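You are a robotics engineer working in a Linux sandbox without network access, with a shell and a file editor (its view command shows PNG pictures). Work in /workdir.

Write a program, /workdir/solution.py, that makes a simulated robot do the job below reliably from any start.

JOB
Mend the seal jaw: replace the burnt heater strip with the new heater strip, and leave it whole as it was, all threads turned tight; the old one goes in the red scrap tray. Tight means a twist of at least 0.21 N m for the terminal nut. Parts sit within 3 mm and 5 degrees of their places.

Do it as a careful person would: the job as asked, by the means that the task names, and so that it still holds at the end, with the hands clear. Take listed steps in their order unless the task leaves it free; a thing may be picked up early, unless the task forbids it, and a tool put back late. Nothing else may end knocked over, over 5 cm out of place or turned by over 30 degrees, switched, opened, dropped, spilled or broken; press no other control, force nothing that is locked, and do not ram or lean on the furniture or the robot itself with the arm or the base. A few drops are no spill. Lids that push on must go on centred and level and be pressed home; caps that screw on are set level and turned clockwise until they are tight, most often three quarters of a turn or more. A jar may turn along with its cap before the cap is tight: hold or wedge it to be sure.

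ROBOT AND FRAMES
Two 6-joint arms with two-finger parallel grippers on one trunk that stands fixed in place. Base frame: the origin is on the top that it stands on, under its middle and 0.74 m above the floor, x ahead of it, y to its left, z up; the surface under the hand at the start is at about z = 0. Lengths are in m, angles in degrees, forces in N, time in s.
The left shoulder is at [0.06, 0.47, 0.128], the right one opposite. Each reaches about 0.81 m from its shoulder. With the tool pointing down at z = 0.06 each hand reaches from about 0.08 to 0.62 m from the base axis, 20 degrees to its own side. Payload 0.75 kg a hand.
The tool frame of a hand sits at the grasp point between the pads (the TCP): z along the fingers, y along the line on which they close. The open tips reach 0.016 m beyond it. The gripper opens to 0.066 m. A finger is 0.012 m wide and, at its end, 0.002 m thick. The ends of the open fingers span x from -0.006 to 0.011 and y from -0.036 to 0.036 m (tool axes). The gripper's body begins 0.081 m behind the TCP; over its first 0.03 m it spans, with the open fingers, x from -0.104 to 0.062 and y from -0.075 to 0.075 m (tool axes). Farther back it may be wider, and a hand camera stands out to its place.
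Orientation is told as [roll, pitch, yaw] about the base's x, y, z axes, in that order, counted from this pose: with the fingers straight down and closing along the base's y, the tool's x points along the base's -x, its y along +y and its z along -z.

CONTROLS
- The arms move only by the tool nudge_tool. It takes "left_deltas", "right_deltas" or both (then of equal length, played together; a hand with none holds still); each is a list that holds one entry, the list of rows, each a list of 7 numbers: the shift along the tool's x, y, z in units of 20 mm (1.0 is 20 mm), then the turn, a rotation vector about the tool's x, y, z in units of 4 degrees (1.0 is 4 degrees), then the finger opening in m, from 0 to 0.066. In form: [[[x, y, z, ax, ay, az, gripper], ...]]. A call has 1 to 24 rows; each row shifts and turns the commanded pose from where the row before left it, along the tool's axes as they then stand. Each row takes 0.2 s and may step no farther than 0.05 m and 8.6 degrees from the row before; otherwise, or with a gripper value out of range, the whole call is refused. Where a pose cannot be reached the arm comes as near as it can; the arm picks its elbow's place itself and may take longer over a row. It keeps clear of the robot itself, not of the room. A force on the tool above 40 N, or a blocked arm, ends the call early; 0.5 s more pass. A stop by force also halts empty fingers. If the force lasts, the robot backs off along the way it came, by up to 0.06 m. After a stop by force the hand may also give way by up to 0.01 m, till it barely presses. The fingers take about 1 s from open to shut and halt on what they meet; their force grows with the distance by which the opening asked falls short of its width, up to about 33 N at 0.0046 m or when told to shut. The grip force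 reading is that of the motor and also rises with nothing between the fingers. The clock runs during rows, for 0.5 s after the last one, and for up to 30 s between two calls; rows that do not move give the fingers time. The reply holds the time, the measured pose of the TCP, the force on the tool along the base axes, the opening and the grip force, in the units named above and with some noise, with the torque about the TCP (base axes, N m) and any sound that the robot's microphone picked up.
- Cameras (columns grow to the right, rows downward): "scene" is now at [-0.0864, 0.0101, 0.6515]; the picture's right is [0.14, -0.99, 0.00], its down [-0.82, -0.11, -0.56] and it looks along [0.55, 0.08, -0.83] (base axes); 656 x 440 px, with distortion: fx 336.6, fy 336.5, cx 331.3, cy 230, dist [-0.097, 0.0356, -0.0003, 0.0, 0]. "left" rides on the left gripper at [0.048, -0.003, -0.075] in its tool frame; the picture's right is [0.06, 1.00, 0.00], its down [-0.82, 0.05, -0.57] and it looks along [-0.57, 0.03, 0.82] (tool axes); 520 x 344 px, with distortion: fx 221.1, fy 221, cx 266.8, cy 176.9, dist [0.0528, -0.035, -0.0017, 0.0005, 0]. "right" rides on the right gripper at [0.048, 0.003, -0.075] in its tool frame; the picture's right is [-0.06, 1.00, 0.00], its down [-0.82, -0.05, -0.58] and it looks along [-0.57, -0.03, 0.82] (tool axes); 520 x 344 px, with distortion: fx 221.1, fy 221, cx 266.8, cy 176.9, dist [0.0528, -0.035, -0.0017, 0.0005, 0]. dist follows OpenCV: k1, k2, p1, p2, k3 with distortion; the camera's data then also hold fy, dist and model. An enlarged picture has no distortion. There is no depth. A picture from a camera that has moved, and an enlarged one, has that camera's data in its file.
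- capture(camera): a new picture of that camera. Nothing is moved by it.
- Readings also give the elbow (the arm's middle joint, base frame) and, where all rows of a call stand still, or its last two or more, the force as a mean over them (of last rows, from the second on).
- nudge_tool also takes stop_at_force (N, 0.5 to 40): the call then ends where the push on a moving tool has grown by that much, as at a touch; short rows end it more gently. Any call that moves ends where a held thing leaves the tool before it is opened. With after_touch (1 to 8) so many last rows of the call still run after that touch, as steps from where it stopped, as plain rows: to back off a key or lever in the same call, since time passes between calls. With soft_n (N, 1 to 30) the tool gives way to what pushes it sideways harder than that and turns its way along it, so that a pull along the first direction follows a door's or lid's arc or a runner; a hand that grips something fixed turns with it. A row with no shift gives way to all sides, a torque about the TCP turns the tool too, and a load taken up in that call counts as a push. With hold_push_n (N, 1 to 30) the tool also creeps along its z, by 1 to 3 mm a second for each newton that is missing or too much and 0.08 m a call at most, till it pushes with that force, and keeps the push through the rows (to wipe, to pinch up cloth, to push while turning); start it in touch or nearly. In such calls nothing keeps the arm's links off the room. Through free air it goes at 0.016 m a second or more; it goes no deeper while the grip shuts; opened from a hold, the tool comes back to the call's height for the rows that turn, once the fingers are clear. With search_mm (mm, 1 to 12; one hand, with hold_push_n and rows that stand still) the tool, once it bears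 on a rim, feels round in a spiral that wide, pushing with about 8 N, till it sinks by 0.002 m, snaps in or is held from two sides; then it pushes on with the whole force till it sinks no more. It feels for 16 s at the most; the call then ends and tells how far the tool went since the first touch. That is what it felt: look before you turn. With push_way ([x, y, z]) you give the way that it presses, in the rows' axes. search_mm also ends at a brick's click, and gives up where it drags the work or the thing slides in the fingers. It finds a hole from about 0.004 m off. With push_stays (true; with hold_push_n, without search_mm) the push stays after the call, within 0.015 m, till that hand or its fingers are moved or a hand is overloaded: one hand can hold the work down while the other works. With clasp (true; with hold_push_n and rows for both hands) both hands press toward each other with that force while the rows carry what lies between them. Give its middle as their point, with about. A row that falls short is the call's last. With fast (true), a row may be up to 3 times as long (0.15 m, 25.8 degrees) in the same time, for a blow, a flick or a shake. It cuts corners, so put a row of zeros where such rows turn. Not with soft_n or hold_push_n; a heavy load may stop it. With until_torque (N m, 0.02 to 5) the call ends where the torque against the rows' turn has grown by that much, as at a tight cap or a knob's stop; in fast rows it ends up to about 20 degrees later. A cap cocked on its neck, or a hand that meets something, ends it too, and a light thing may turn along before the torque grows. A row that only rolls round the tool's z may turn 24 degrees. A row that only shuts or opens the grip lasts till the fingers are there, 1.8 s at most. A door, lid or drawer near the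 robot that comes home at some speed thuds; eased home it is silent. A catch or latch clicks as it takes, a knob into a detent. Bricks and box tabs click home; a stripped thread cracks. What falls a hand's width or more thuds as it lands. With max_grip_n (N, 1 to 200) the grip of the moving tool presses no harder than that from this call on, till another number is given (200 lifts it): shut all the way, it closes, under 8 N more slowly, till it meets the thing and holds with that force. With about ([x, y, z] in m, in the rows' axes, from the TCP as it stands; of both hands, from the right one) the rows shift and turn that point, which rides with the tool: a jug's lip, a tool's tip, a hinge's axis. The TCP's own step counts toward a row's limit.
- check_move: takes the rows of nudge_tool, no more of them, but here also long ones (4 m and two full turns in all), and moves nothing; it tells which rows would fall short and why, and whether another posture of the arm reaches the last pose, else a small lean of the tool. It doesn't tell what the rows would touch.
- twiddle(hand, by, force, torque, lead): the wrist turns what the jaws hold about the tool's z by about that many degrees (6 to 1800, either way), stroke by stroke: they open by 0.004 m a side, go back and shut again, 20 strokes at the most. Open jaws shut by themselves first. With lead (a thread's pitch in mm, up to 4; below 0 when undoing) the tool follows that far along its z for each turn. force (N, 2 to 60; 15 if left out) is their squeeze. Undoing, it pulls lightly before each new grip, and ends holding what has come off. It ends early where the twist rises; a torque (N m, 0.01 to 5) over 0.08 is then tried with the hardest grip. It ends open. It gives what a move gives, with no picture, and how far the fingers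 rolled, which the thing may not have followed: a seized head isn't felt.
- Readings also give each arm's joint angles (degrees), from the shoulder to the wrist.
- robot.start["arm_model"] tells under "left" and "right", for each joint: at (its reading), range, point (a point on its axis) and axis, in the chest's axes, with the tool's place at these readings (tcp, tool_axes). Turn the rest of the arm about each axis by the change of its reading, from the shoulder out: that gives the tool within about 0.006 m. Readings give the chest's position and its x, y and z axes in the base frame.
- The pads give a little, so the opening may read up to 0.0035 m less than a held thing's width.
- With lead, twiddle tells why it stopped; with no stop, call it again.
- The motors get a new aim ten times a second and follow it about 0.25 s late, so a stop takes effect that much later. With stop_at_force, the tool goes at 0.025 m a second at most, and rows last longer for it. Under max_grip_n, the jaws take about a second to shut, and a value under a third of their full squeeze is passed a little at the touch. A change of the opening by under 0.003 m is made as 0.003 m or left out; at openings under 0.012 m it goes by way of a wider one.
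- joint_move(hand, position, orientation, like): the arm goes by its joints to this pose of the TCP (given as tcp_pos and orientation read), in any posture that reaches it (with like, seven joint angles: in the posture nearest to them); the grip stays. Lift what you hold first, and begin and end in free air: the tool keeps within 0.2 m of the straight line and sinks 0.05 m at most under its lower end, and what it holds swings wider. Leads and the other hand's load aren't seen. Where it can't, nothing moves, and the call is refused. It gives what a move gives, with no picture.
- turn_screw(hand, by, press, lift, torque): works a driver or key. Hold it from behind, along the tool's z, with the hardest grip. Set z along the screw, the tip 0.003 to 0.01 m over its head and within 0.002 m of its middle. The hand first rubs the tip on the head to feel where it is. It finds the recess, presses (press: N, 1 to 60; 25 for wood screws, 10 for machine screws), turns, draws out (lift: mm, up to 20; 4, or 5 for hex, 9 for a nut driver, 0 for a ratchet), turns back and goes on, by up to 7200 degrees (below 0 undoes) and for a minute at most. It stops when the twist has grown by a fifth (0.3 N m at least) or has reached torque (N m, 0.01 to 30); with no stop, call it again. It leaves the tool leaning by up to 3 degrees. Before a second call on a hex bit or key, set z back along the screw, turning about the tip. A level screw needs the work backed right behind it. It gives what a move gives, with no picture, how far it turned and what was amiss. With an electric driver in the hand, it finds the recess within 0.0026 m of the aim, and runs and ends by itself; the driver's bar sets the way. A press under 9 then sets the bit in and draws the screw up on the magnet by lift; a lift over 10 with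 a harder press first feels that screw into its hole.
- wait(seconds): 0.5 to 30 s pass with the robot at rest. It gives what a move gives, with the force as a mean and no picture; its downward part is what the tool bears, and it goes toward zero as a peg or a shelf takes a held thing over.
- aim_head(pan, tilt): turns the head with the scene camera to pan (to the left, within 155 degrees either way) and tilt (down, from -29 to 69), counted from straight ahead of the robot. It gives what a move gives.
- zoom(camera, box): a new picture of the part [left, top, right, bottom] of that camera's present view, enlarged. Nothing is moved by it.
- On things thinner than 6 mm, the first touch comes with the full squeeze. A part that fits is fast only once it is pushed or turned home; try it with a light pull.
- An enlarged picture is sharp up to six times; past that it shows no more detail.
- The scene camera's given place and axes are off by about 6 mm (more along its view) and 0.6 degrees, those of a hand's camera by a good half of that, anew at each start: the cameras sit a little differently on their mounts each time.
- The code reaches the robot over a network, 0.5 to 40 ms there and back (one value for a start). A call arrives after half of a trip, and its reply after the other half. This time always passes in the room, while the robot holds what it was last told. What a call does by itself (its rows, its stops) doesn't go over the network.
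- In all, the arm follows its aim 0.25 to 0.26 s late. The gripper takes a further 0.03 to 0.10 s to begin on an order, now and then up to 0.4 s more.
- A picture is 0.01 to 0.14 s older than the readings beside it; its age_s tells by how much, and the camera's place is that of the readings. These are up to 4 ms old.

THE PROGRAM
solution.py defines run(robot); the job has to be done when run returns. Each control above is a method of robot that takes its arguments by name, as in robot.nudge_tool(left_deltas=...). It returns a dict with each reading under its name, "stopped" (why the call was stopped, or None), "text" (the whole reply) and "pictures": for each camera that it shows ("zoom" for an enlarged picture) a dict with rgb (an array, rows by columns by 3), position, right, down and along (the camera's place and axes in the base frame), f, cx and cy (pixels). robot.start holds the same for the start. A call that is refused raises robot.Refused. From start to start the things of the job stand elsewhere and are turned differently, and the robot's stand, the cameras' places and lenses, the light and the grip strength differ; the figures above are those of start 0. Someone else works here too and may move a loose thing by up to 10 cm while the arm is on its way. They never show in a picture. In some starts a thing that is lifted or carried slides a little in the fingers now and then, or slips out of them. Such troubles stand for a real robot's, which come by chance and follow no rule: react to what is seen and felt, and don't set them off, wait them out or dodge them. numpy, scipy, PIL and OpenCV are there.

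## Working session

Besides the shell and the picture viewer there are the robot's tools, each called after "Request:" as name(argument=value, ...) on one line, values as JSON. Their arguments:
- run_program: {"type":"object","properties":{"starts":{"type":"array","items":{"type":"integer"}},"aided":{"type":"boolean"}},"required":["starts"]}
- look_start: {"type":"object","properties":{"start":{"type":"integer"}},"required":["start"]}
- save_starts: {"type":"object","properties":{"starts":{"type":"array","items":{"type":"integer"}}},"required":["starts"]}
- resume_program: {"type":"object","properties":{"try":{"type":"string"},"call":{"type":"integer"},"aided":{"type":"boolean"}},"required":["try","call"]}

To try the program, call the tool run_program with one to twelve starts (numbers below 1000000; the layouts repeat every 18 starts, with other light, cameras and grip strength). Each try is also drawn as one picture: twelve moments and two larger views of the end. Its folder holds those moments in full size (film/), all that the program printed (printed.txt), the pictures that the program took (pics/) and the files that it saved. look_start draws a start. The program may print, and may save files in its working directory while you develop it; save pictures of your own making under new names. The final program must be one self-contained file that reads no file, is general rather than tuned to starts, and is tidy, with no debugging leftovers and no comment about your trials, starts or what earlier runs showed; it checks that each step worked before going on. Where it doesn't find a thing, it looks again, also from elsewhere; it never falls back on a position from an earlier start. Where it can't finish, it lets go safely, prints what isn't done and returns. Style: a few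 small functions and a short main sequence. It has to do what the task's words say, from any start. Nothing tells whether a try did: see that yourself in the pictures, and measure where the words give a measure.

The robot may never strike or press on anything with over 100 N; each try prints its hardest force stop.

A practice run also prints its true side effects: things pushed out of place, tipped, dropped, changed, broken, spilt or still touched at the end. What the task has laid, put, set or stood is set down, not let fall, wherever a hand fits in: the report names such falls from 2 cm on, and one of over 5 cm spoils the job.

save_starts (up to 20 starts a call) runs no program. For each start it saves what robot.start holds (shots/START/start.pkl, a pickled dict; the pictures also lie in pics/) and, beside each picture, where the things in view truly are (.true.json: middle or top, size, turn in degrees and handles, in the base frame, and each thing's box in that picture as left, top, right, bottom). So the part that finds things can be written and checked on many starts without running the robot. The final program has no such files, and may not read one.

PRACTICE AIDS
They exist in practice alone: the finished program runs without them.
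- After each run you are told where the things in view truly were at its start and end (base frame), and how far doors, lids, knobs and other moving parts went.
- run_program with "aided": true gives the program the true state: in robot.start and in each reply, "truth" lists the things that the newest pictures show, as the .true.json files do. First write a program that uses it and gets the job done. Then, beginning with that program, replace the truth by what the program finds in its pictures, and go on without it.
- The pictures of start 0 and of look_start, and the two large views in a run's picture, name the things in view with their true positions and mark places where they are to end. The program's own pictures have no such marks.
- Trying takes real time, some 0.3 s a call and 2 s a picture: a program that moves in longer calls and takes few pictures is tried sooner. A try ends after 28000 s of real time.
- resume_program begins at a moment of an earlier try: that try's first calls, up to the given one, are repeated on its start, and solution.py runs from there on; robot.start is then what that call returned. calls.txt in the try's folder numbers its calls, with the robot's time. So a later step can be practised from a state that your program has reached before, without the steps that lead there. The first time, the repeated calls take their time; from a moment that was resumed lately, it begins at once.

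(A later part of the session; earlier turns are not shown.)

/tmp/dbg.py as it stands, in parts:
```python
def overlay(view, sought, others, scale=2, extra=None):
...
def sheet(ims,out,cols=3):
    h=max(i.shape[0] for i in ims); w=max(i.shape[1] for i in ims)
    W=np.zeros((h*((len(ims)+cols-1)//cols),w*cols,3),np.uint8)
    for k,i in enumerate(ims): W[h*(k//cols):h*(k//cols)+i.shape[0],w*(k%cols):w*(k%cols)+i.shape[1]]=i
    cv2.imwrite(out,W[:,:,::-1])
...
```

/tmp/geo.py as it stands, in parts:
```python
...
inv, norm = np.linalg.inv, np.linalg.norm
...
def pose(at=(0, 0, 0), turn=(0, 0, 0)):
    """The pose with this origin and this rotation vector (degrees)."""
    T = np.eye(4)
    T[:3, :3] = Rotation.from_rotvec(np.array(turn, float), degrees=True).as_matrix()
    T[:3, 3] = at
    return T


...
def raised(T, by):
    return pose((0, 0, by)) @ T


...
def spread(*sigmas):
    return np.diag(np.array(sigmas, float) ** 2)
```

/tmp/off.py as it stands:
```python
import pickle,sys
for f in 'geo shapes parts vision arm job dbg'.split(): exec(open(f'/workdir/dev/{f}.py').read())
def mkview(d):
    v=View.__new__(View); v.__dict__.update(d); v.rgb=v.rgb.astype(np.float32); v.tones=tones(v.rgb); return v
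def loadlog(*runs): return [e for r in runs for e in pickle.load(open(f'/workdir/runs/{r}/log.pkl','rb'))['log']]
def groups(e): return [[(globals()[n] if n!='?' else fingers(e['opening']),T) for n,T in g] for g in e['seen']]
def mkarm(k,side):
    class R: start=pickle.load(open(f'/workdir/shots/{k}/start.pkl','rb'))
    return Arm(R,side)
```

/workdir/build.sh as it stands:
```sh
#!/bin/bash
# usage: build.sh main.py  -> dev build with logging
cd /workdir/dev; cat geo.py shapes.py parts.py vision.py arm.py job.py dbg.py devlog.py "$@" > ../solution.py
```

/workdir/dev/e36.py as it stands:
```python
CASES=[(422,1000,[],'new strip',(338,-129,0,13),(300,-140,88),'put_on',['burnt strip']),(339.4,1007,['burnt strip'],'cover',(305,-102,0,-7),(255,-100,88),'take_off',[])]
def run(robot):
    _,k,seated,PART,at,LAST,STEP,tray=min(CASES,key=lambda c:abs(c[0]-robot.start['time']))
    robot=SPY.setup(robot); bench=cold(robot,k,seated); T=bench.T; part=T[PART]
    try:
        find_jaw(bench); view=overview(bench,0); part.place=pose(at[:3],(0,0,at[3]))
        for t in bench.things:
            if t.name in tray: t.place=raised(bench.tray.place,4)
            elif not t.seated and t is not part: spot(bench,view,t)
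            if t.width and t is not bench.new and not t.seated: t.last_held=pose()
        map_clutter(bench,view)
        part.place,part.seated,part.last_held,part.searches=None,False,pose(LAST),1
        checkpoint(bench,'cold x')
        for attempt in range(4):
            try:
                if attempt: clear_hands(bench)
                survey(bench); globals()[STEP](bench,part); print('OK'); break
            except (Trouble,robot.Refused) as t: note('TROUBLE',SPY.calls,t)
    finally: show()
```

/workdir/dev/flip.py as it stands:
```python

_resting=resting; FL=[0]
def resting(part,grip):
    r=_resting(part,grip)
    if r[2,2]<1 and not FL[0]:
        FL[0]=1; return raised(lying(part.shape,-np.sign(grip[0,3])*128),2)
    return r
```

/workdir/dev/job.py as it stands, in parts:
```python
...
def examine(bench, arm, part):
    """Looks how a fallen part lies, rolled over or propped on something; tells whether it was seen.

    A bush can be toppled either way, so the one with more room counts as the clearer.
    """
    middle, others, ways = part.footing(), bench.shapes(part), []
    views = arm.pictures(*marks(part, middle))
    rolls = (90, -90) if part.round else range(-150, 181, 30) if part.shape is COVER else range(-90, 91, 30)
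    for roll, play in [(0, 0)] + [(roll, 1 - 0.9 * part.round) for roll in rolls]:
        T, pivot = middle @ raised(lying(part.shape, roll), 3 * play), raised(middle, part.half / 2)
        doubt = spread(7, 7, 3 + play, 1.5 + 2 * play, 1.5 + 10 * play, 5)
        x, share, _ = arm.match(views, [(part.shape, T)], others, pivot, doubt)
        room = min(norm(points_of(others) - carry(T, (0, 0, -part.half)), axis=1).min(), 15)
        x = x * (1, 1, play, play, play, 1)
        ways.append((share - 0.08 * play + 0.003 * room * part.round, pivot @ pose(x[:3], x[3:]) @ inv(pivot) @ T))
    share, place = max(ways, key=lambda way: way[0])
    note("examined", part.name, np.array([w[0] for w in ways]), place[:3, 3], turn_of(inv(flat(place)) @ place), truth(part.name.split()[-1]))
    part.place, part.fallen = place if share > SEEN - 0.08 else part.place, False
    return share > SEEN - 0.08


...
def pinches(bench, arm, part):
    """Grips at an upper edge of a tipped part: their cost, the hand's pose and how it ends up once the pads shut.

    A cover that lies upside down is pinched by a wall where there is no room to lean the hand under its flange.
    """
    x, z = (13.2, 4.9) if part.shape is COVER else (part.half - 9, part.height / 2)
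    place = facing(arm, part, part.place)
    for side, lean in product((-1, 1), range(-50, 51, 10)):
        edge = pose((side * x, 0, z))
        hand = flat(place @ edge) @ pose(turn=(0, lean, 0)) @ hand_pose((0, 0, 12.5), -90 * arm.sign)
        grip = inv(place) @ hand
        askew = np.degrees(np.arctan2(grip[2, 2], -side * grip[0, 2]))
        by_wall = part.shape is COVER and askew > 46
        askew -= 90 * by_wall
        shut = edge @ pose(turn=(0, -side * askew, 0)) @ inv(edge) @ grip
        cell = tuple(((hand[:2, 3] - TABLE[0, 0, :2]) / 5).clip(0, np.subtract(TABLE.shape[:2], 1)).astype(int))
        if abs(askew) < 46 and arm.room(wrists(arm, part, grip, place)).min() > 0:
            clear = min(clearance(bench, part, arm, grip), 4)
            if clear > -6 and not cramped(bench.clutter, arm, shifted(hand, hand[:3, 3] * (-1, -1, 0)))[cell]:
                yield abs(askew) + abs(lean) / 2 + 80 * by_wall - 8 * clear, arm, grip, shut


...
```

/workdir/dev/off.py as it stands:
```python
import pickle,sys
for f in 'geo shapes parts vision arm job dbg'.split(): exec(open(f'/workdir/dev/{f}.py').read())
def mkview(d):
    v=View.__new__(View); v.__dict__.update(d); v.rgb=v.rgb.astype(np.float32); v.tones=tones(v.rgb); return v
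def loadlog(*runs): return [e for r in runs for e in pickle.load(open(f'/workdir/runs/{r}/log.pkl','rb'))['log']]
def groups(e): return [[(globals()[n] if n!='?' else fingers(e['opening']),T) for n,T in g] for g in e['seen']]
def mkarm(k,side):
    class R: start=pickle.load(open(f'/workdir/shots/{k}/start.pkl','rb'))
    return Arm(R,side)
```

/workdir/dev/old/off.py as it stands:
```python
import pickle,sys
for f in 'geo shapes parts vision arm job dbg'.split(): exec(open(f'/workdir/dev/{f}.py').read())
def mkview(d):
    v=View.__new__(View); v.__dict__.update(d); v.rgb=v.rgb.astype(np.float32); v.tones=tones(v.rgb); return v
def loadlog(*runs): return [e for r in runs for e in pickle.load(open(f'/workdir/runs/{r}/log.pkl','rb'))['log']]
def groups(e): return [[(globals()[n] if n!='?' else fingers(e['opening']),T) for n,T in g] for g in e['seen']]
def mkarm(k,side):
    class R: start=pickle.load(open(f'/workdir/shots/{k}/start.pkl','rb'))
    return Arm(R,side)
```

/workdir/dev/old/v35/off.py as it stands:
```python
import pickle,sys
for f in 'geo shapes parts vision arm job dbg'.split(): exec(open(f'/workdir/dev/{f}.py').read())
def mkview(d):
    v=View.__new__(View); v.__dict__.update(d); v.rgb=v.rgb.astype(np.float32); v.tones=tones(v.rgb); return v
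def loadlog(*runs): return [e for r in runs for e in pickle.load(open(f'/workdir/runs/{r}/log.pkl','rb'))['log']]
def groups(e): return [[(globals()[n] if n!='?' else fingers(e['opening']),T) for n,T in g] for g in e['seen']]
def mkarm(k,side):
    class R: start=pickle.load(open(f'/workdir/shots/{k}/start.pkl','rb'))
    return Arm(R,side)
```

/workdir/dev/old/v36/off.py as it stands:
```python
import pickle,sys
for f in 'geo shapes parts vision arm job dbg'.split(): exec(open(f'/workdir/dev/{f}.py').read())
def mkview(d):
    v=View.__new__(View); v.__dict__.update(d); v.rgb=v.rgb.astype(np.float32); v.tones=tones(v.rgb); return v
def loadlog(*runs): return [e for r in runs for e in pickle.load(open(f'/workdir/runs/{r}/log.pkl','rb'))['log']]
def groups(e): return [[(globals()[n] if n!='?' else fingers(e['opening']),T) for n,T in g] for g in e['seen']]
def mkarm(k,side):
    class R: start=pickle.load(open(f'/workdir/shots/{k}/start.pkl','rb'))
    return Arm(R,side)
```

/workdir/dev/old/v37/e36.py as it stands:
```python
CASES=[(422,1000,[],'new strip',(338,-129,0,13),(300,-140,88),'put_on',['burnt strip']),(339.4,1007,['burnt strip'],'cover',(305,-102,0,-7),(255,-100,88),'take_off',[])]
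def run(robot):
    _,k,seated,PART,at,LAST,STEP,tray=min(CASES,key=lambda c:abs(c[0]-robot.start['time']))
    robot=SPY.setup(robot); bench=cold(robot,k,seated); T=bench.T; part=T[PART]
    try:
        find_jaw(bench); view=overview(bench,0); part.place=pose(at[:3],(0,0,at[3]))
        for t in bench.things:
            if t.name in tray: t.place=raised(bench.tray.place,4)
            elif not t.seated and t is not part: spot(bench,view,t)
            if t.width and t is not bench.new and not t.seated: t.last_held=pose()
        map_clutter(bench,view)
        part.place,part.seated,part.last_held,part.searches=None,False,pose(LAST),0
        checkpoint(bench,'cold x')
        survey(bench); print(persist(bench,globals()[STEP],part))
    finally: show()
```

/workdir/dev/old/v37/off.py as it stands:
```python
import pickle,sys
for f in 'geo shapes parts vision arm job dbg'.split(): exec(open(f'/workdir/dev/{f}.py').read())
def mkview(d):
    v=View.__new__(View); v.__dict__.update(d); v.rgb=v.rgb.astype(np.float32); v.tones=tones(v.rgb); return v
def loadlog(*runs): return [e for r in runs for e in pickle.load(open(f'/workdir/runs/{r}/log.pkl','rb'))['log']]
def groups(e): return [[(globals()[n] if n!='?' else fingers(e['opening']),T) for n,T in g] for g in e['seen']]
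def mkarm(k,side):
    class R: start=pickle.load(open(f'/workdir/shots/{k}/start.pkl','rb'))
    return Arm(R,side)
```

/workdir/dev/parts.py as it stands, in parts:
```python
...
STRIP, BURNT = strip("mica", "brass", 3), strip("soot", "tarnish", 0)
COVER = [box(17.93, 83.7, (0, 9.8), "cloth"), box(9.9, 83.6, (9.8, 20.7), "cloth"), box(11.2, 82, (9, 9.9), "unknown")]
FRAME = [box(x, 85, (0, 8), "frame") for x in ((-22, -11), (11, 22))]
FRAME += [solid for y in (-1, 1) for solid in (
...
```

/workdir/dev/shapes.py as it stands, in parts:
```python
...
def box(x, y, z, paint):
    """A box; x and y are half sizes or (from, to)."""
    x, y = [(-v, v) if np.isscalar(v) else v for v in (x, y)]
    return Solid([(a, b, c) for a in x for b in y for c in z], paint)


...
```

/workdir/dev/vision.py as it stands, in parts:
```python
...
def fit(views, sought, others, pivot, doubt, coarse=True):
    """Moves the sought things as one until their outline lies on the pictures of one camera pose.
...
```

```bash
cd /workdir; cat > dev/t66.py <<'E'
exec(open('/workdir/dev/off.py').read())
import glob,os
CH=[box(x,83.7,(0,9.8),"cloth") for x in ((-17.93,-8.15),(8.15,17.93))]+[box(9.9,83.6,(9.8,20.7),"cloth"),box(11.2,82,(9,9.9),"unknown")]
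CH2=CH[:3]+[box(x,82,(9,9.9),"unknown") for x in ((-11.2,-9),(9,11.2))]
def one(run):
    out=[]
    for e in loadlog(run):
        if not any(n=='COVER' for n,T in e['seen'][0]) or e['share']<0.58: continue
        if run.startswith('069') and e['call'] not in(64,88,92,52,58): continue
        views=[mkview(v) for v in e['views']]; s,o=groups(e); r=[]
        piv=e['M']@e['pivot']
        for sh in (COVER,CH2):
            x,share,_=fit(views,[(sh if a is COVER else a,e['M']@T) for a,T in s],o,piv,spread(1,1,1,0.5,0.5,0.5),False); r.append((x,share))
        out.append((run[-4:],e['call'],e['side'],len(s),round(r[0][1],2),round(r[1][1],2),(r[1][0]-r[0][0])[:3]))
    return out
from multiprocessing import Pool
runs=[os.path.basename(r) for r in sorted(glob.glob('/workdir/runs/057_*'))[:8]]+['069_start1007']
with Pool(4) as p: R=p.map(one,runs)
for r in R[-1]: print(r)
A=[r for x in R[:-1] for r in x]
for side in (True,False):
  for solo in (True,False):
    B=[r for r in A if bool(r[2])==side and (r[3]==1)==solo]
    if B: print('hand' if side else 'head','solo' if solo else 'jaw',len(B),'share',np.mean([r[4] for r in B]).round(3),np.mean([r[5] for r in B]).round(3),'min',min(r[4] for r in B),min(r[5] for r in B),'dx mean',np.mean([r[6] for r in B],0),'max',abs(np.array([r[6] for r in B])).max(0))
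E
nproc; time OMP_NUM_THREADS=1 python3 dev/t66.py
```

```text
2
('1007', 52, 'right', 1, np.float64(0.99), np.float64(0.99), array([-0., -0., -0.]))
('1007', 58, 'right', 1, np.float64(1.0), np.float64(1.0), array([0., 0., 0.]))
('1007', 58, 'right', 1, np.float64(1.0), np.float64(1.0), array([0., 0., 0.]))
('1007', 64, 'right', 1, np.float64(0.75), np.float64(0.75), array([-0.,  0.,  0.]))
('1007', 88, 'right', 1, np.float64(0.67), np.float64(0.67), array([ 0.,  0., -0.]))
('1007', 88, 'right', 1, np.float64(0.68), np.float64(0.64), array([-0.,  0., -0.]))
('1007', 88, 'right', 1, np.float64(0.7), np.float64(0.06), array([ 0.01, -0.14,  0.04]))
('1007', 92, 'right', 1, np.float64(0.68), np.float64(0.68), array([-0., -0.,  0.]))
hand solo 156 share 0.945 0.945 min 0.72 0.72 dx mean [-0.  0.  0.] max [0.01 0.04 0.02]
hand jaw 179 share 0.936 0.936 min 0.62 0.62 dx mean [0. 0. 0.] max [0.01 0.03 0.  ]
head solo 2 share 0.975 0.97 min 0.97 0.96 dx mean [-0.    0.02  0.01] max [0.01 0.05 0.01]
head jaw 8 share 0.9 0.9 min 0.88 0.88 dx mean [ 0. -0. -0.] max [0. 0. 0.]
real	1m53.315s
user	3m28.165s
sys	0m13.872s
```

```bash
cd /workdir; python3 - <<'E'
p='/workdir/dev/parts.py'; s=open(p).read()
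a='''COVER = [box(17.93, 83.7, (0, 9.8), "cloth"), box(9.9, 83.6, (9.8, 20.7), "cloth"), box(11.2, 82, (9, 9.9), "unknown")]
'''
b='''COVER = [box(9.9, 83.6, (9.8, 20.7), "cloth")] + [solid for x in (-1, 1) for solid in (
    box((8.15 * x, 17.93 * x), 83.7, (0, 9.8), "cloth"), box((9 * x, 11.2 * x), 82, (9, 9.9), "unknown"))]
'''
assert a in s; open(p,'w').write(s.replace(a,b))
p='/workdir/dev/job.py'; s=open(p).read()
a='''        x = x * (1, 1, play, play, play, 1)
        ways.append((share - 0.08 * play + 0.003 * room * part.round, pivot'''
b='''        share += 0.003 * room * part.round - 0.08 * play - 0.02 * max(abs(x[2]) - 4, 0) * (1 - play)
        x = x * (1, 1, play, play, play, 1)
        ways.append((share, pivot'''
assert a in s; open(p,'w').write(s.replace(a,b))
E
cat > dev/t67.py <<'E'
exec(open('/workdir/dev/off.py').read())
L=loadlog('069_start1007')
for call in (48,88):
  for e in [e for e in L if e['call']==call][::1]:
    views=[mkview(v) for v in e['views']]; s,o=groups(e)
    first=e['share']==[q for q in L if q['call']==call][0]['share']; play=0 if first else 1
    x,share,_=fit(views,s,o,e['pivot'],spread(7,7,3+play,1.5+2*play,1.5+10*play,5))
    if max(share,e['share'])>0.55: print(call,round(e['share'],2),round(share,2),x)
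E
python3 dev/t67.py; ./build.sh e36.py flip.py
```

```text
48 0.7 0.7 [-1.92  9.45  0.07 -0.52 31.7   0.74]
48 0.71 0.71 [ 0.34  8.61 -3.44 -0.13  2.94  0.82]
48 0.69 0.31 [ 5.18  3.17 -5.22  0.85  6.29  0.88]
48 0.95 0.95 [-0.52  0.96 -2.49 -0.62  8.15  0.71]
48 0.96 0.96 [  2.73   0.62  -0.75  -0.74 -21.61   0.9 ]
88 0.68 0.68 [-10.5   -9.7   10.81   0.82   0.32   0.79]
88 0.5 0.66 [ -7.32   7.87  -3.67   1.46 -17.11   0.56]
88 0.57 0.87 [-10.15  -7.03  -2.09   0.22  12.1    0.72]
88 0.67 0.35 [-11.38  -1.04   8.74   1.35 -19.93   0.58]
88 0.57 0.55 [-11.17  -6.04  -2.5   -0.45  -9.27   1.12]
88 0.7 0.86 [-10.82   5.13  -1.98   1.34   0.62   0.78]
```

```bash
cd /workdir; cat > dev/t67.py <<'E'
exec(open('/workdir/dev/off.py').read())
L=loadlog('069_start1007'); ims=[]
es=[e for e in L if e['call']==88]
for k,e in enumerate(es):
    views=[mkview(v) for v in e['views']]; s,o=groups(e); play=k>0
    x,share,_=fit(views,s,o,e['pivot'],spread(7,7,3+play,1.5+2*play,1.5+10*play,5))
    if share>0.65:
        M=e['pivot']@pose(x[:3],x[3:])@inv(e['pivot']); print(k,share,x)
        ims+=[overlay(v,[(a,M@T) for a,T in s],o,1,f'{k} {share:.2f}') for v in views]
sheet(ims,'/tmp/m.jpg',3)
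E
python3 dev/t67.py
```

```text
0 0.6755082738953468 [-10.5   -9.7   10.81   0.82   0.32   0.79]
1 0.658845884347835 [ -7.32   7.87  -3.67   1.46 -17.11   0.56]
3 0.8660280865389633 [-10.15  -7.03  -2.09   0.22  12.1    0.72]
12 0.8583031269597738 [-10.82   5.13  -1.98   1.34   0.62   0.78]
```

View /tmp/m.jpg

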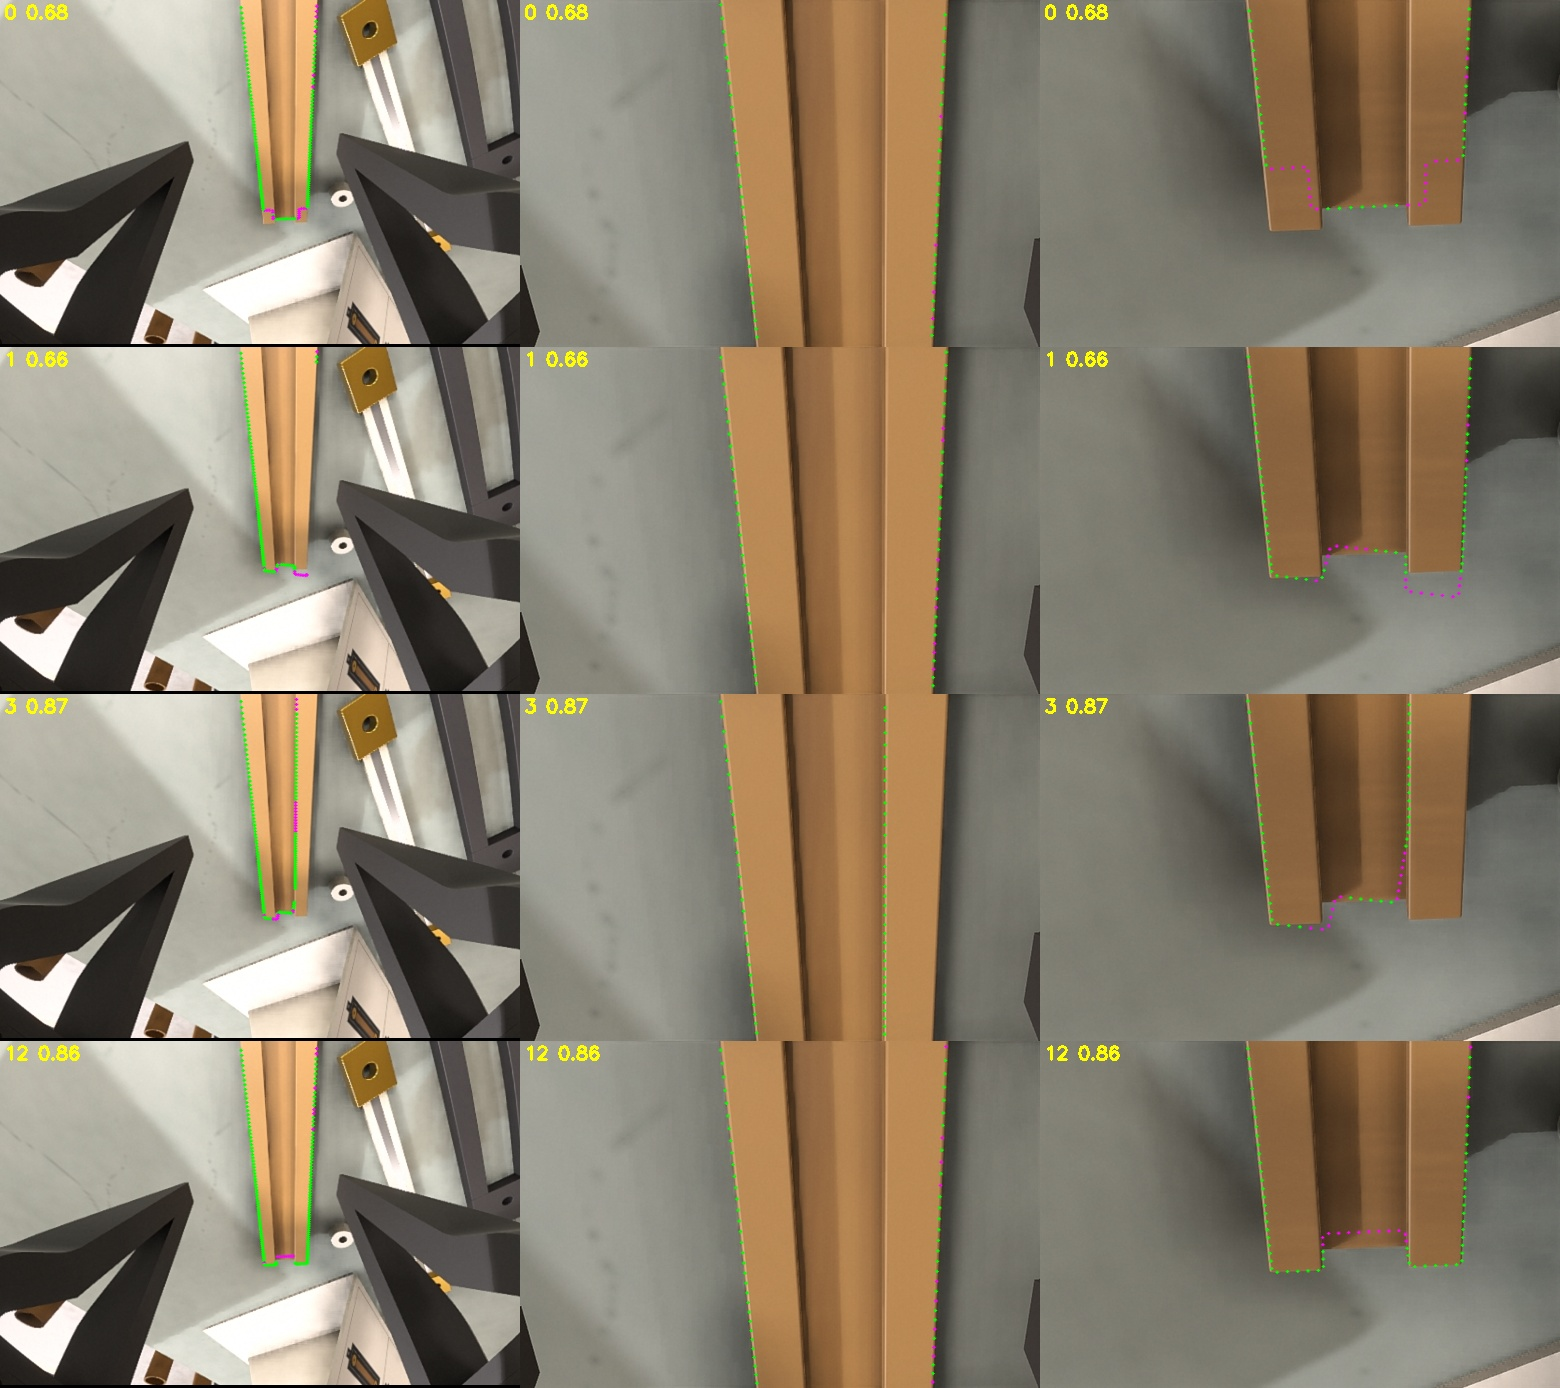

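```bash
cd /workdir; python3 - <<'E'
p='/workdir/dev/parts.py'; s=open(p).read()
a='box(9.9, 83.6, (9.8, 20.7), "cloth")'; assert a in s; open(p,'w').write(s.replace(a,'box(9.9, 83.6, (5.5, 20.7), "cloth")'))
p='/workdir/dev/job.py'; s=open(p).read()
def rep(a,b):
    global s
    assert s.count(a)==1,(s.count(a),a); s=s.replace(a,b)
rep('''    rolls = (90, -90) if part.round else range(-150, 181, 30) if part.shape is COVER else range(-90, 91, 30)
    for roll, play in [(0, 0)] + [(roll, 1 - 0.9 * part.round) for roll in rolls]:''','''    rolls = (90, -90) if part.round else range(-150, 151, 30) if part.shape is COVER else range(-90, 91, 30)
    for roll, play in [(0, 0), (180 * (part.shape is COVER), 0)] + [(roll, 1 - 0.9 * part.round) for roll in rolls]:''')
rep("    for roll, play in [(0, 0), (180 * (part.shape is COVER), 0)] + [(roll, 1 - 0.9 * part.round) for roll in rolls]:",
    "    for roll, play in [(0, 0)] + [(180, 0)] * (part.shape is COVER) + [(roll, 1 - 0.9 * part.round) for roll in rolls]:")
rep('''        askew -= 90 * by_wall
''','''        askew, grip = askew - 90 * by_wall, raised(grip, -3 * by_wall)
''')
open(p,'w').write(s)
E
python3 dev/t67.py; ./build.sh e36.py flip.py
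```

```text
0 0.6755007825337868 [-10.5   -9.7   10.81   0.82   0.32   0.79]
1 0.9193081591303142 [ -4.57   5.24  -3.18   1.51 -29.07   0.41]
3 0.8747848299906008 [-10.12  -7.24  -1.89   0.25  11.97   0.73]
11 0.9231511014925875 [-17.1    5.11  -3.11   1.14  30.32   1.12]
12 0.9252186750709728 [-10.82   5.18  -1.98   1.34   0.6    0.77]
```

Request:
resume_program(try="065_start1007", call=206, aided=true)

```text
start 1007: the program ran to its end; ended at 558 s after 179 calls; force stops 0; side effects: none; picture: runs/070_start1007/film.png
truly, at the start (base frame, m): new heater strip middle [0.384, -0.33, 0.005], turned -93.0 degrees; seal cover middle [0.25, -0.1, 0.047], turned -90.0 degrees; clamp frame middle [0.25, -0.1, 0.05], turned -90.0 degrees; terminal nut middle [0.25, 0.0, 0.073], turned -90.0 degrees; terminal nut middle [0.25, -0.2, 0.073], turned -90.0 degrees; red scrap tray top [0.36, 0.18, 0.004], turned -90.0 degrees; leaflet middle [0.552, -0.074, 0.133], turned -93.0 degrees; red scrap tray middle [0.36, 0.18, 0.015], turned -90.0 degrees
truly, at the end (base frame, m): new heater strip middle [0.383, -0.33, 0.005], turned -94.0 degrees; seal cover middle [0.344, -0.102, 0.011], turned -89.0 degrees; clamp frame middle [0.324, -0.396, 0.004], turned -90.0 degrees; ceramic bush middle [0.248, 0.19, 0.006], turned -90.0 degrees; ceramic bush middle [0.435, -0.331, 0.006], turned -88.0 degrees; terminal nut middle [0.248, 0.135, 0.008], turned -107.0 degrees; terminal nut middle [0.258, -0.32, 0.008], turned 39.0 degrees; burnt heater strip middle [0.25, -0.1, 0.041], turned -90.0 degrees; red scrap tray top [0.36, 0.18, 0.004], turned -90.0 degrees; leaflet middle [0.552, -0.074, 0.133], turned -93.0 degrees; red scrap tray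 middle [0.36, 0.18, 0.015], turned -90.0 degrees
1  0.87  0.87  0.03] [ 312.72 -105.43   19.47] [-0.59 98.28 -0.68] [('seal cover', [0.305, -0.10
pinch right [-9.85  0.09 -0.01] [ 0.85 -0.23  0.77 -0.07  0.16 -0.24]
pluck 9.0 [('seal cover', [0.305, -0.103, 0.018], -99.0, 100)]
down cover [ 455. -430.    0.] -29.999999999999996 [ 2.67 -0.61  1.41 -0.09 -0.71  0.11] 9.0 [1.5, 0.6, -4.0] [('seal cover', [0.452, -0.425, 0.016], -120.0, 127)]
let go (array([ 455., -430.,    0.]), [('seal cover', [0.439, -0.418, 0.011], -121.0, 180)])
fetch cover right [ 0. -0. 90.]
TROUBLE 68 the cover is not where it was
spot cover 0.94 (array([ 452.13, -422.73,   -1.76]), np.float64(-30.3109640299158), np.float64(0.9999999999999999))
examined cover [0.51 0.86 0.8  0.14 0.76 0.28 0.24 0.63 0.34 0.24 0.36 0.21 0.78] [ 447.8  -411.89   20.7 ] [  0. 180.  -0.] [('seal cover', [0.439, -0.418, 0.011], -121.
pinch right [-0.03 -0.04  0.  ] [-0.1  -0.04  1.25  0.02 -0.05 -0.03]
pluck 9.2 [('seal cover', [0.44, -0.418, 0.011], -121.0, 180)]
down cover [ 455. -425.    0.] -29.999999999999996 [ 2.67 -0.59  2.38  0.42 -0.82 -0.46] 9.2 [-0.2, -1.4, -4.0] [('seal cover', [0.449, -0.428, 0.014], -119.0, 140)]
let go (array([ 455., -425.,    0.]), [('seal cover', [0.425, -0.414, 0.014], -118.0, 125)])
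fetch cover right [ 0. -0. 90.]
TROUBLE 108 the cover is not where it was
spot cover 0.78 (array([ 429.87, -413.49,   18.07]), np.float64(152.60465119616384), np.float64(2.2204460492503128e-16))
spot cover 0.81 (array([ 420.28, -407.98,   17.96]), np.float64(-27.336691092343862), np.float64(2.220446049250313e-16))
examined cover [-0.04 -0.33  0.25  0.11  0.16  0.27  0.16 -0.05  0.27  0.29  0.17  0.81  0.82] [ 427.55 -404.28   16.28] [  0.49 127.36   1.  ] [('seal cover', [0.425, -0
pinch right [19.91  0.44  0.08] [ 0.45 -0.48 -0.52 -0.41  0.11 -0.23]
pluck 11.5 [('seal cover', [0.425, -0.414, 0.014], -117.0, 128)]
down cover [ 455. -425.    0.] -29.999999999999996 [ 1.69  0.02  1.91  0.09 -0.55 -0.16] 10.9 [0.9, 0.0, -1.8] [('seal cover', [0.444, -0.421, 0.023], -119.0, 64)]
let go (array([ 455., -425.,    0.]), [('seal cover', [0.438, -0.418, 0.011], -118.0, 0)])
fetch cover right [ 0. -0. 90.]
shut cover 19.3 [-0.6   0.   28.07] [0. 0. 0.]
lift [ 0.2   0.91 -0.09  0.2  -0.02  0.13] 19.3
down cover [ 355. -100.    0.] -0.0 [ 0.1   0.34 -1.93  0.16 -0.06 -0.04] 19.3 [2.4, 3.5, 6.1] False
let go False

cost {'joint_move': (4, 6, 3), 'nudge_tool': (42, 279, 165), 'capture': (26, 32, 0), 'zoom': (101, 208, 0), 'aim_head': (6, 11, 44)} real 631
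```

```bash
cd /workdir; sed -i 's/range(-50, 51, 10)/range(-40, 41, 10)/; s/    A cover that lies upside down is pinched by a wall where there is no room to lean the hand under its flange./    A cover that lies upside down is pinched by a wall of its channel./' dev/job.py; sed -i 's/for attempt in range(4)/for attempt in range(3)/' dev/e36.py; ./build.sh e36.py
```

```text
(no output)
```

Request:
resume_program(try="065_start1000", call=299, aided=true)

```text
start 1000: the program ran to its end; ended at 716 s after 251 calls; force stops 0; side effects: sj strip is still touched; picture: runs/071_start1000/film.png
truly, at the start (base frame, m): new heater strip middle [0.294, -0.32, 0.005], turned 13.0 degrees; seal cover middle [0.25, -0.05, 0.047], turned -90.0 degrees; clamp frame middle [0.25, -0.05, 0.05], turned -90.0 degrees; ceramic bush middle [0.25, 0.05, 0.06], turned -90.0 degrees; terminal nut middle [0.25, 0.05, 0.073], turned -90.0 degrees; terminal nut middle [0.25, -0.15, 0.073], turned -90.0 degrees; red scrap tray top [0.36, 0.23, 0.004], turned -90.0 degrees; red scrap tray middle [0.36, 0.23, 0.015], turned -90.0 degrees; leaflet middle [0.556, -0.014, 0.133], turned -89.0 degrees
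truly, at the end (base frame, m): new heater strip middle [0.268, -0.034, 0.093], turned 91.0 degrees; seal cover middle [0.454, -0.365, 0.011], turned -90.0 degrees; clamp frame middle [0.352, -0.109, 0.004], turned -91.0 degrees; ceramic bush middle [0.253, 0.221, 0.006], turned -90.0 degrees; ceramic bush middle [0.319, -0.375, 0.006], turned -90.0 degrees; terminal nut middle [0.251, 0.167, 0.008], turned -99.0 degrees; terminal nut middle [0.248, -0.268, 0.008], turned 37.0 degrees; burnt heater strip middle [0.36, 0.236, 0.009], turned -90.0 degrees; red scrap tray top [0.36, 0.23, 0.004], turned -90.0 degrees; leaflet middle [0.556, -0.014, 0.133], turned -89.0 degrees; red scrap tray middle [0.36, 0.23, 0.015], turned -90.0 degrees
p.float64(16.403991239499796), np.float64(1.0000000000000002))
examined new strip [ 0.74  0.2  -0.05  0.77  0.81  0.83  0.34  0.23] [ 337.58 -134.96    9.25] [-2.84  5.41 -0.13] [('new heater strip', [0.338, -0.129, 0.01], 103.0, 178
hand over new strip right [   0. -100.   19.] [ 0. -0. 90.] 6.750376719793447
TROUBLE 68 the new strip is not in the fingers
spot new strip 0.74 (array([ 349.71, -121.4 ,   -0.07]), np.float64(13.746026982332292), np.float64(0.9999999999999999))
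spot new strip 0.42 (array([355.59, 245.08,  15.04]), np.float64(-0.3668597552638665), np.float64(2.2204460492503128e-16))
spot new strip 0.77 (array([ 353.11, -126.4 ,    0.01]), np.float64(14.082280416812768), np.float64(1.0))
spot new strip 0.95 (array([ 321.  , -137.63,    1.84]), np.float64(10.843224525980967), np.float64(1.0))
examined new strip [0.78 0.39 0.68 0.76 0.81 0.82 0.32 0.19] [ 329.91 -140.57    5.52] [-2.79 -1.48  0.04] [('new heater strip', [0.334, -0.13, 0.01], 101.0, 178), ('burn
hand over new strip right [   0. -100.   19.] [ 0. -0. 90.] 12.25238867173337
shut new strip 21.6 [-99.56   0.    18.8 ] [-0.11  0.03  0.01]
lift [ 1.92  0.22  0.84 -0.1  -0.27 -0.41] 21.6
down new strip [ 380. -370.    0.] -0.0 [ 0.95 -0.83 -1.73 -0.19 -0.02  0.11] 21.6 [0.8, 0.7, 7.9] False
let go False
fetch new strip right [ 0. -0. 90.]
touch [3.0, 0.5, -2.2] [-2.42 -1.41 -3.6  -0.2   0.41  0.3 ]
  eased [-1.72 -1.49 -3.72 -0.09  0.21  0.3 ]
shut new strip 13.2 [-1.47  0.   12.28] [-0.8  -0.11  0.12]
lift [ 0.59  0.14 -0.33 -0.06  0.04 -0.15] 13.2
TROUBLE 171 the jaw is not seen
lift [0.98 0.09 1.96 0.21 0.   0.09] 13.2
down new strip [ 380. -370.    0.] -0.0 [ 0.04  0.13 -1.43 -0.15  0.18  0.18] 13.2 [2.6, 0.9, 3.2] False
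let go False
spot new strip 0.68 (array([ 400.83, -361.36,   -0.46]), np.float64(1.6833703635538537), np.float64(1.0))
spot new strip 0.42 (array([355.34, 245.22,  15.22]), np.float64(-0.32226932261220714), np.float64(2.220446049250313e-16))
spot new strip 0.62 (array([ 403.62, -366.76,   -0.51]), np.float64(3.9736736871438723), np.float64(1.0))
fetch new strip right [ 0. -0. 90.]
touch [-5.7, -1.6, -1.6] [-2.44 -0.77 -3.32 -0.13  0.48 -0.07]
  eased [-2.04 -0.67 -3.33 -0.13  0.38 -0.07]
shut new strip 13.2 [-0.65  0.   12.66] [-0.59 -0.3   0.02]
lift [ 0.19  0.34  0.73  0.07 -0.05 -0.11] 13.2
TROUBLE 251 the jaw is not seen

cost {'joint_move': (4, 5, 3), 'nudge_tool': (51, 250, 175), 'capture': (30, 37, 0), 'zoom': (157, 375, 0), 'aim_head': (9, 24, 109)} real 862
```

```bash
cd /workdir; grep -n "STRIP\|BASE" runs/071_start1000/notes.txt | awk '$4+0>0 || 1' | grep -v "share 0.[0-5]\|share -" | cut -c1-140 | sed -n '1,60p'; python3 - <<'E'
exec(open('/workdir/dev/off.py').read())
L=loadlog('071_start1000')
es=[e for e in L if e['side'] and e['seen'][0][0][0]=='STRIP']
calls=sorted({e['call'] for e in es}); print(calls)
ims=[]
for c in (calls[3],calls[-3]):
    e=[e for e in es if e['call']==c][0]; ims+=[v['rgb'] for v in (e['views']*3)[:3]]
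L=loadlog('057_start248'); es=[e for e in L if e['side'] and e['seen'][0][0][0]=='STRIP']
ims+=[v['rgb'] for v in (es[0]['views']*3)[:3]]
sheet(ims,'/tmp/m.jpg',3)
E
```

```text
3:  [15] t=437.4 BASE share 0.98 x [-2.33 -2.07  0.95  0.08  0.24 -0.02] sd [0.46 0.19 0.85 0.27 0.29 0.16]
27:  [34] t=466.4 STRIP share 0.98 x [-0.28  7.33  1.01  0.33  0.09 -0.01] sd [1.23 0.64 1.71 0.39 0.47 0.3 ]
28:  [35] t=466.4 STRIP share 0.97 x [14.61  7.24  1.    0.32  0.18  0.01] sd [1.26 0.64 1.73 0.39 0.48 0.3 ]
29:  [36] t=466.4 STRIP share 0.97 x [-15.15   7.27   0.81   0.3    0.15  -0.08] sd [1.27 0.63 1.75 0.4  0.47 0.31]
32:  [39] t=466.4 STRIP share 0.69 x [ 0.96  2.84  0.04 -0.07 -0.04  1.4 ] sd [1.31 0.67 2.16 0.45 0.49 0.31]
45:  [55] t=490.7 STRIP share 0.83 x [-20.42 -11.45   8.48  -1.45   1.2   -4.33] sd [0.12 1.38 0.9  0.7  1.15 0.1 ]
48:  [55] t=490.7 STRIP share 0.85 x [-24.13 -10.04   2.56  -1.24  32.73  -4.81] sd [0.37 1.34 0.82 0.65 1.78 0.3 ]
49:  [55] t=490.7 STRIP share 0.89 x [-20.28  -9.78   6.13  -2.53   3.22  -4.26] sd [0.08 1.26 0.83 0.67 1.42 0.07]
50:  [55] t=490.7 STRIP share 0.91 x [-17.01  -9.94   2.06  -3.69 -24.47  -3.49] sd [0.49 1.16 0.68 0.58 1.51 0.38]
55:  [60] t=496.9 STRIP share 0.88 x [ 2.    1.78  1.35  0.28 -2.51  0.  ] sd [0.15 0.39 0.6  0.29 0.83 0.06]
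56:  [65] t=498.7 STRIP share 0.85 x [ 1.82 -1.46  0.02 -0.09 -1.47 -0.18] sd [0.13 0.38 0.47 0.26 0.79 0.06]
60:  [76] t=511.3 STRIP share 0.98 x [-0.3   7.31  1.04  0.33  0.09 -0.  ] sd [1.23 0.64 1.71 0.39 0.47 0.3 ]
61:  [77] t=511.3 STRIP share 0.97 x [14.58  7.24  1.04  0.32  0.18  0.01] sd [1.26 0.64 1.73 0.39 0.48 0.3 ]
62:  [78] t=511.3 STRIP share 0.98 x [-15.24   7.28   0.92   0.33   0.16  -0.05] sd [1.25 0.63 1.72 0.39 0.47 0.3 ]
65:  [81] t=511.3 STRIP share 0.74 x [ 1.57  2.34 -0.07 -0.12 -0.04  3.75] sd [1.36 0.61 2.21 0.46 0.49 0.32]
78:  [95] t=530.0 STRIP share 0.71 x [-5.63 10.28  1.23  0.29  0.04 -0.19] sd [1.21 0.55 1.68 0.42 0.5  0.32]
79:  [96] t=530.0 STRIP share 0.71 x [ 9.32 10.36  1.29  0.29  0.05 -0.18] sd [1.24 0.6  1.72 0.42 0.5  0.32]
80:  [97] t=530.0 STRIP share 0.70 x [-20.61  10.35   1.28   0.29   0.01  -0.19] sd [1.24 0.59 1.72 0.42 0.5  0.32]
90:  [108] t=549.8 STRIP share 0.98 x [2.05 2.09 0.28 0.15 0.03 0.08] sd [1.33 0.76 1.77 0.37 0.48 0.31]
91:  [109] t=549.8 STRIP share 0.99 x [16.97  2.06  0.38  0.18  0.1   0.1 ] sd [1.35 0.77 1.81 0.37 0.48 0.31]
92:  [110] t=549.8 STRIP share 0.98 x [-13.09   2.08   0.4    0.16  -0.02   0.08] sd [1.32 0.75 1.77 0.37 0.47 0.3 ]
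95:  [113] t=549.8 STRIP share 0.77 x [ 2.05  2.82  0.01 -0.16 -0.04  4.08] sd [1.53 0.52 2.36 0.49 0.49 0.36]
101:  [120] t=566.3 STRIP share 0.95 x [ 0.47 -0.66  1.84 -0.   -0.09  0.84] sd [0.1  0.41 0.7  0.49 0.49 0.09]
103:  [124] t=576.5 STRIP share 0.79 x [ 8.12 -5.36  4.7  -1.77 -0.92 -1.09] sd [0.07 1.21 0.79 0.67 1.03 0.06]
105:  [124] t=576.5 STRIP share 0.76 x [ 0.19 -3.37 -0.63 -2.37 55.13 -2.69] sd [0.71 1.22 0.38 0.35 1.63 0.6 ]
106:  [124] t=576.5 STRIP share 0.84 x [ 4.72 -3.85 -1.45 -2.88 26.82 -1.96] sd [0.42 1.19 0.63 0.57 1.45 0.35]
107:  [124] t=576.5 STRIP share 0.89 x [ 8.16 -3.99  2.48 -3.04 -2.41 -1.14] sd [0.05 1.22 0.75 0.67 1.42 0.06]
108:  [124] t=576.5 STRIP share 0.90 x [ 11.9   -4.71  -1.23  -3.04 -31.44  -0.38] sd [0.37 1.2  0.7  0.61 1.42 0.33]
113:  [129] t=582.7 STRIP share 0.87 x [ 1.11  4.84  0.43 -0.01 -1.19 -0.29] sd [0.08 0.39 0.56 0.25 0.85 0.06]
114:  [134] t=584.6 STRIP share 0.84 x [ 2.53 -1.19 -0.07 -0.19 -1.48 -0.14] sd [0.07 0.35 0.41 0.23 0.87 0.06]
117:  [142] t=595.0 STRIP share 0.84 x [ 0.36  0.86 -2.58 -0.41  0.02 -0.12] sd [0.05 0.27 0.35 0.2  0.2  0.05]
121:  [149] t=601.2 STRIP share 0.83 x [-1.91  1.72  6.56  1.41  0.64 -0.06] sd [0.06 0.41 0.5  0.2  0.82 0.03]
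123:  [153] t=604.8 STRIP share 0.91 x [-6.31 -5.58 -2.16 -0.07  1.34  0.09] sd [0.07 1.07 0.73 0.6  1.14 0.06]
124:  [157] t=607.0 STRIP share 0.91 x [ 0.91 -1.99 -0.52 -0.13  1.01 -0.14] sd [0.08 1.11 0.49 0.45 1.05 0.05]
129:  [168] t=621.7 STRIP share 0.77 x [ 0.16 -0.04 -0.13 -0.36  0.03 -0.74] sd [0.04 0.83 0.47 0.32 0.2  0.05]
130:  [168] t=621.7 STRIP share 0.79 x [ 0.17  3.2  -0.63 -1.04  0.02 -0.68] sd [0.04 1.19 0.58 0.4  0.2  0.05]
134:  [176] t=629.3 STRIP share 0.91 x [ 0.04 -0.73  0.22  0.11  0.01  0.03] sd [0.04 0.81 0.39 0.3  0.2  0.05]
135:  [176] t=629.3 STRIP share 0.87 x [ 0.05 -3.65  0.45  0.82  0.01  0.04] sd [0.04 1.28 0.42 0.41 0.2  0.05]
138:  [182] t=635.0 STRIP share 0.93 x [-0.89  0.92  0.24  0.29  0.37  0.21] sd [0.08 1.14 0.62 0.53 1.13 0.05]
142:  [189] t=641.7 STRIP share 0.98 x [-0.44  7.17  1.06  0.35  0.12  0.02] sd [1.23 0.63 1.7  0.39 0.47 0.29]
143:  [190] t=641.7 STRIP share 0.98 x [14.47  7.24  1.16  0.31  0.12 -0.01] sd [1.23 0.64 1.7  0.39 0.47 0.29]
144:  [191] t=641.7 STRIP share 0.98 x [-15.38   7.24   1.     0.33   0.12  -0.  ] sd [1.22 0.63 1.69 0.38 0.47 0.29]
147:  [194] t=641.7 STRIP share 0.68 x [ 0.83  0.64 -0.46 -0.04  0.18  1.68] sd [1.39 1.09 1.85 0.32 0.47 0.28]
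160:  [208] t=662.2 STRIP share 0.70 x [-5.67 10.34  1.13  0.27  0.03 -0.2 ] sd [1.22 0.55 1.69 0.42 0.5  0.32]
161:  [209] t=662.2 STRIP share 0.71 x [ 9.23 10.29  1.34  0.3   0.05 -0.2 ] sd [1.24 0.56 1.71 0.42 0.5  0.32]
162:  [210] t=662.2 STRIP share 0.70 x [-20.67  10.32   1.26   0.28   0.01  -0.19] sd [1.24 0.59 1.72 0.42 0.5  0.32]
171:  [220] t=679.8 STRIP share 0.97 x [ 1.95  1.95  0.38  0.14 -0.02  0.05] sd [1.33 0.76 1.78 0.37 0.47 0.3 ]
172:  [221] t=679.8 STRIP share 0.99 x [17.13  2.04  0.23  0.19  0.14  0.13] sd [1.33 0.77 1.79 0.37 0.48 0.3 ]
173:  [222] t=679.8 STRIP share 0.98 x [-13.09   1.98   0.41   0.16  -0.02   0.06] sd [1.32 0.76 1.78 0.37 0.46 0.29]
176:  [225] t=679.8 STRIP share 0.61 x [-2.55  1.01  0.63 -0.27 -0.01  2.99] sd [1.4  1.02 1.87 0.35 0.49 0.32]
177:  [226] t=679.8 STRIP share 0.62 x [ -2.82 -22.13  -0.51   0.14  -0.01  -1.03] sd [1.58 1.03 2.13 0.47 0.49 0.37]
184:  [234] t=700.1 STRIP share 0.91 x [-0.45  1.02  0.07  0.16  0.38  0.18] sd [0.08 1.13 0.69 0.57 1.14 0.05]
185:  [238] t=702.0 STRIP share 0.90 x [ 0.57 -2.42 -0.43  0.18  0.55 -0.17] sd [0.07 1.12 0.48 0.45 1.09 0.05]
190:  [248] t=715.3 STRIP share 0.75 x [ 0.08  0.05  0.1  -0.06  0.02  0.14] sd [0.04 0.83 0.47 0.32 0.2  0.05]
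191:  [248] t=715.3 STRIP share 0.75 x [ 0.07  0.68  0.07 -0.22  0.02  0.15] sd [0.04 1.49 0.56 0.42 0.2  0.05]
[55, 60, 65, 124, 129, 134, 142, 149, 153, 157, 168, 176, 182, 234, 238, 248]
```

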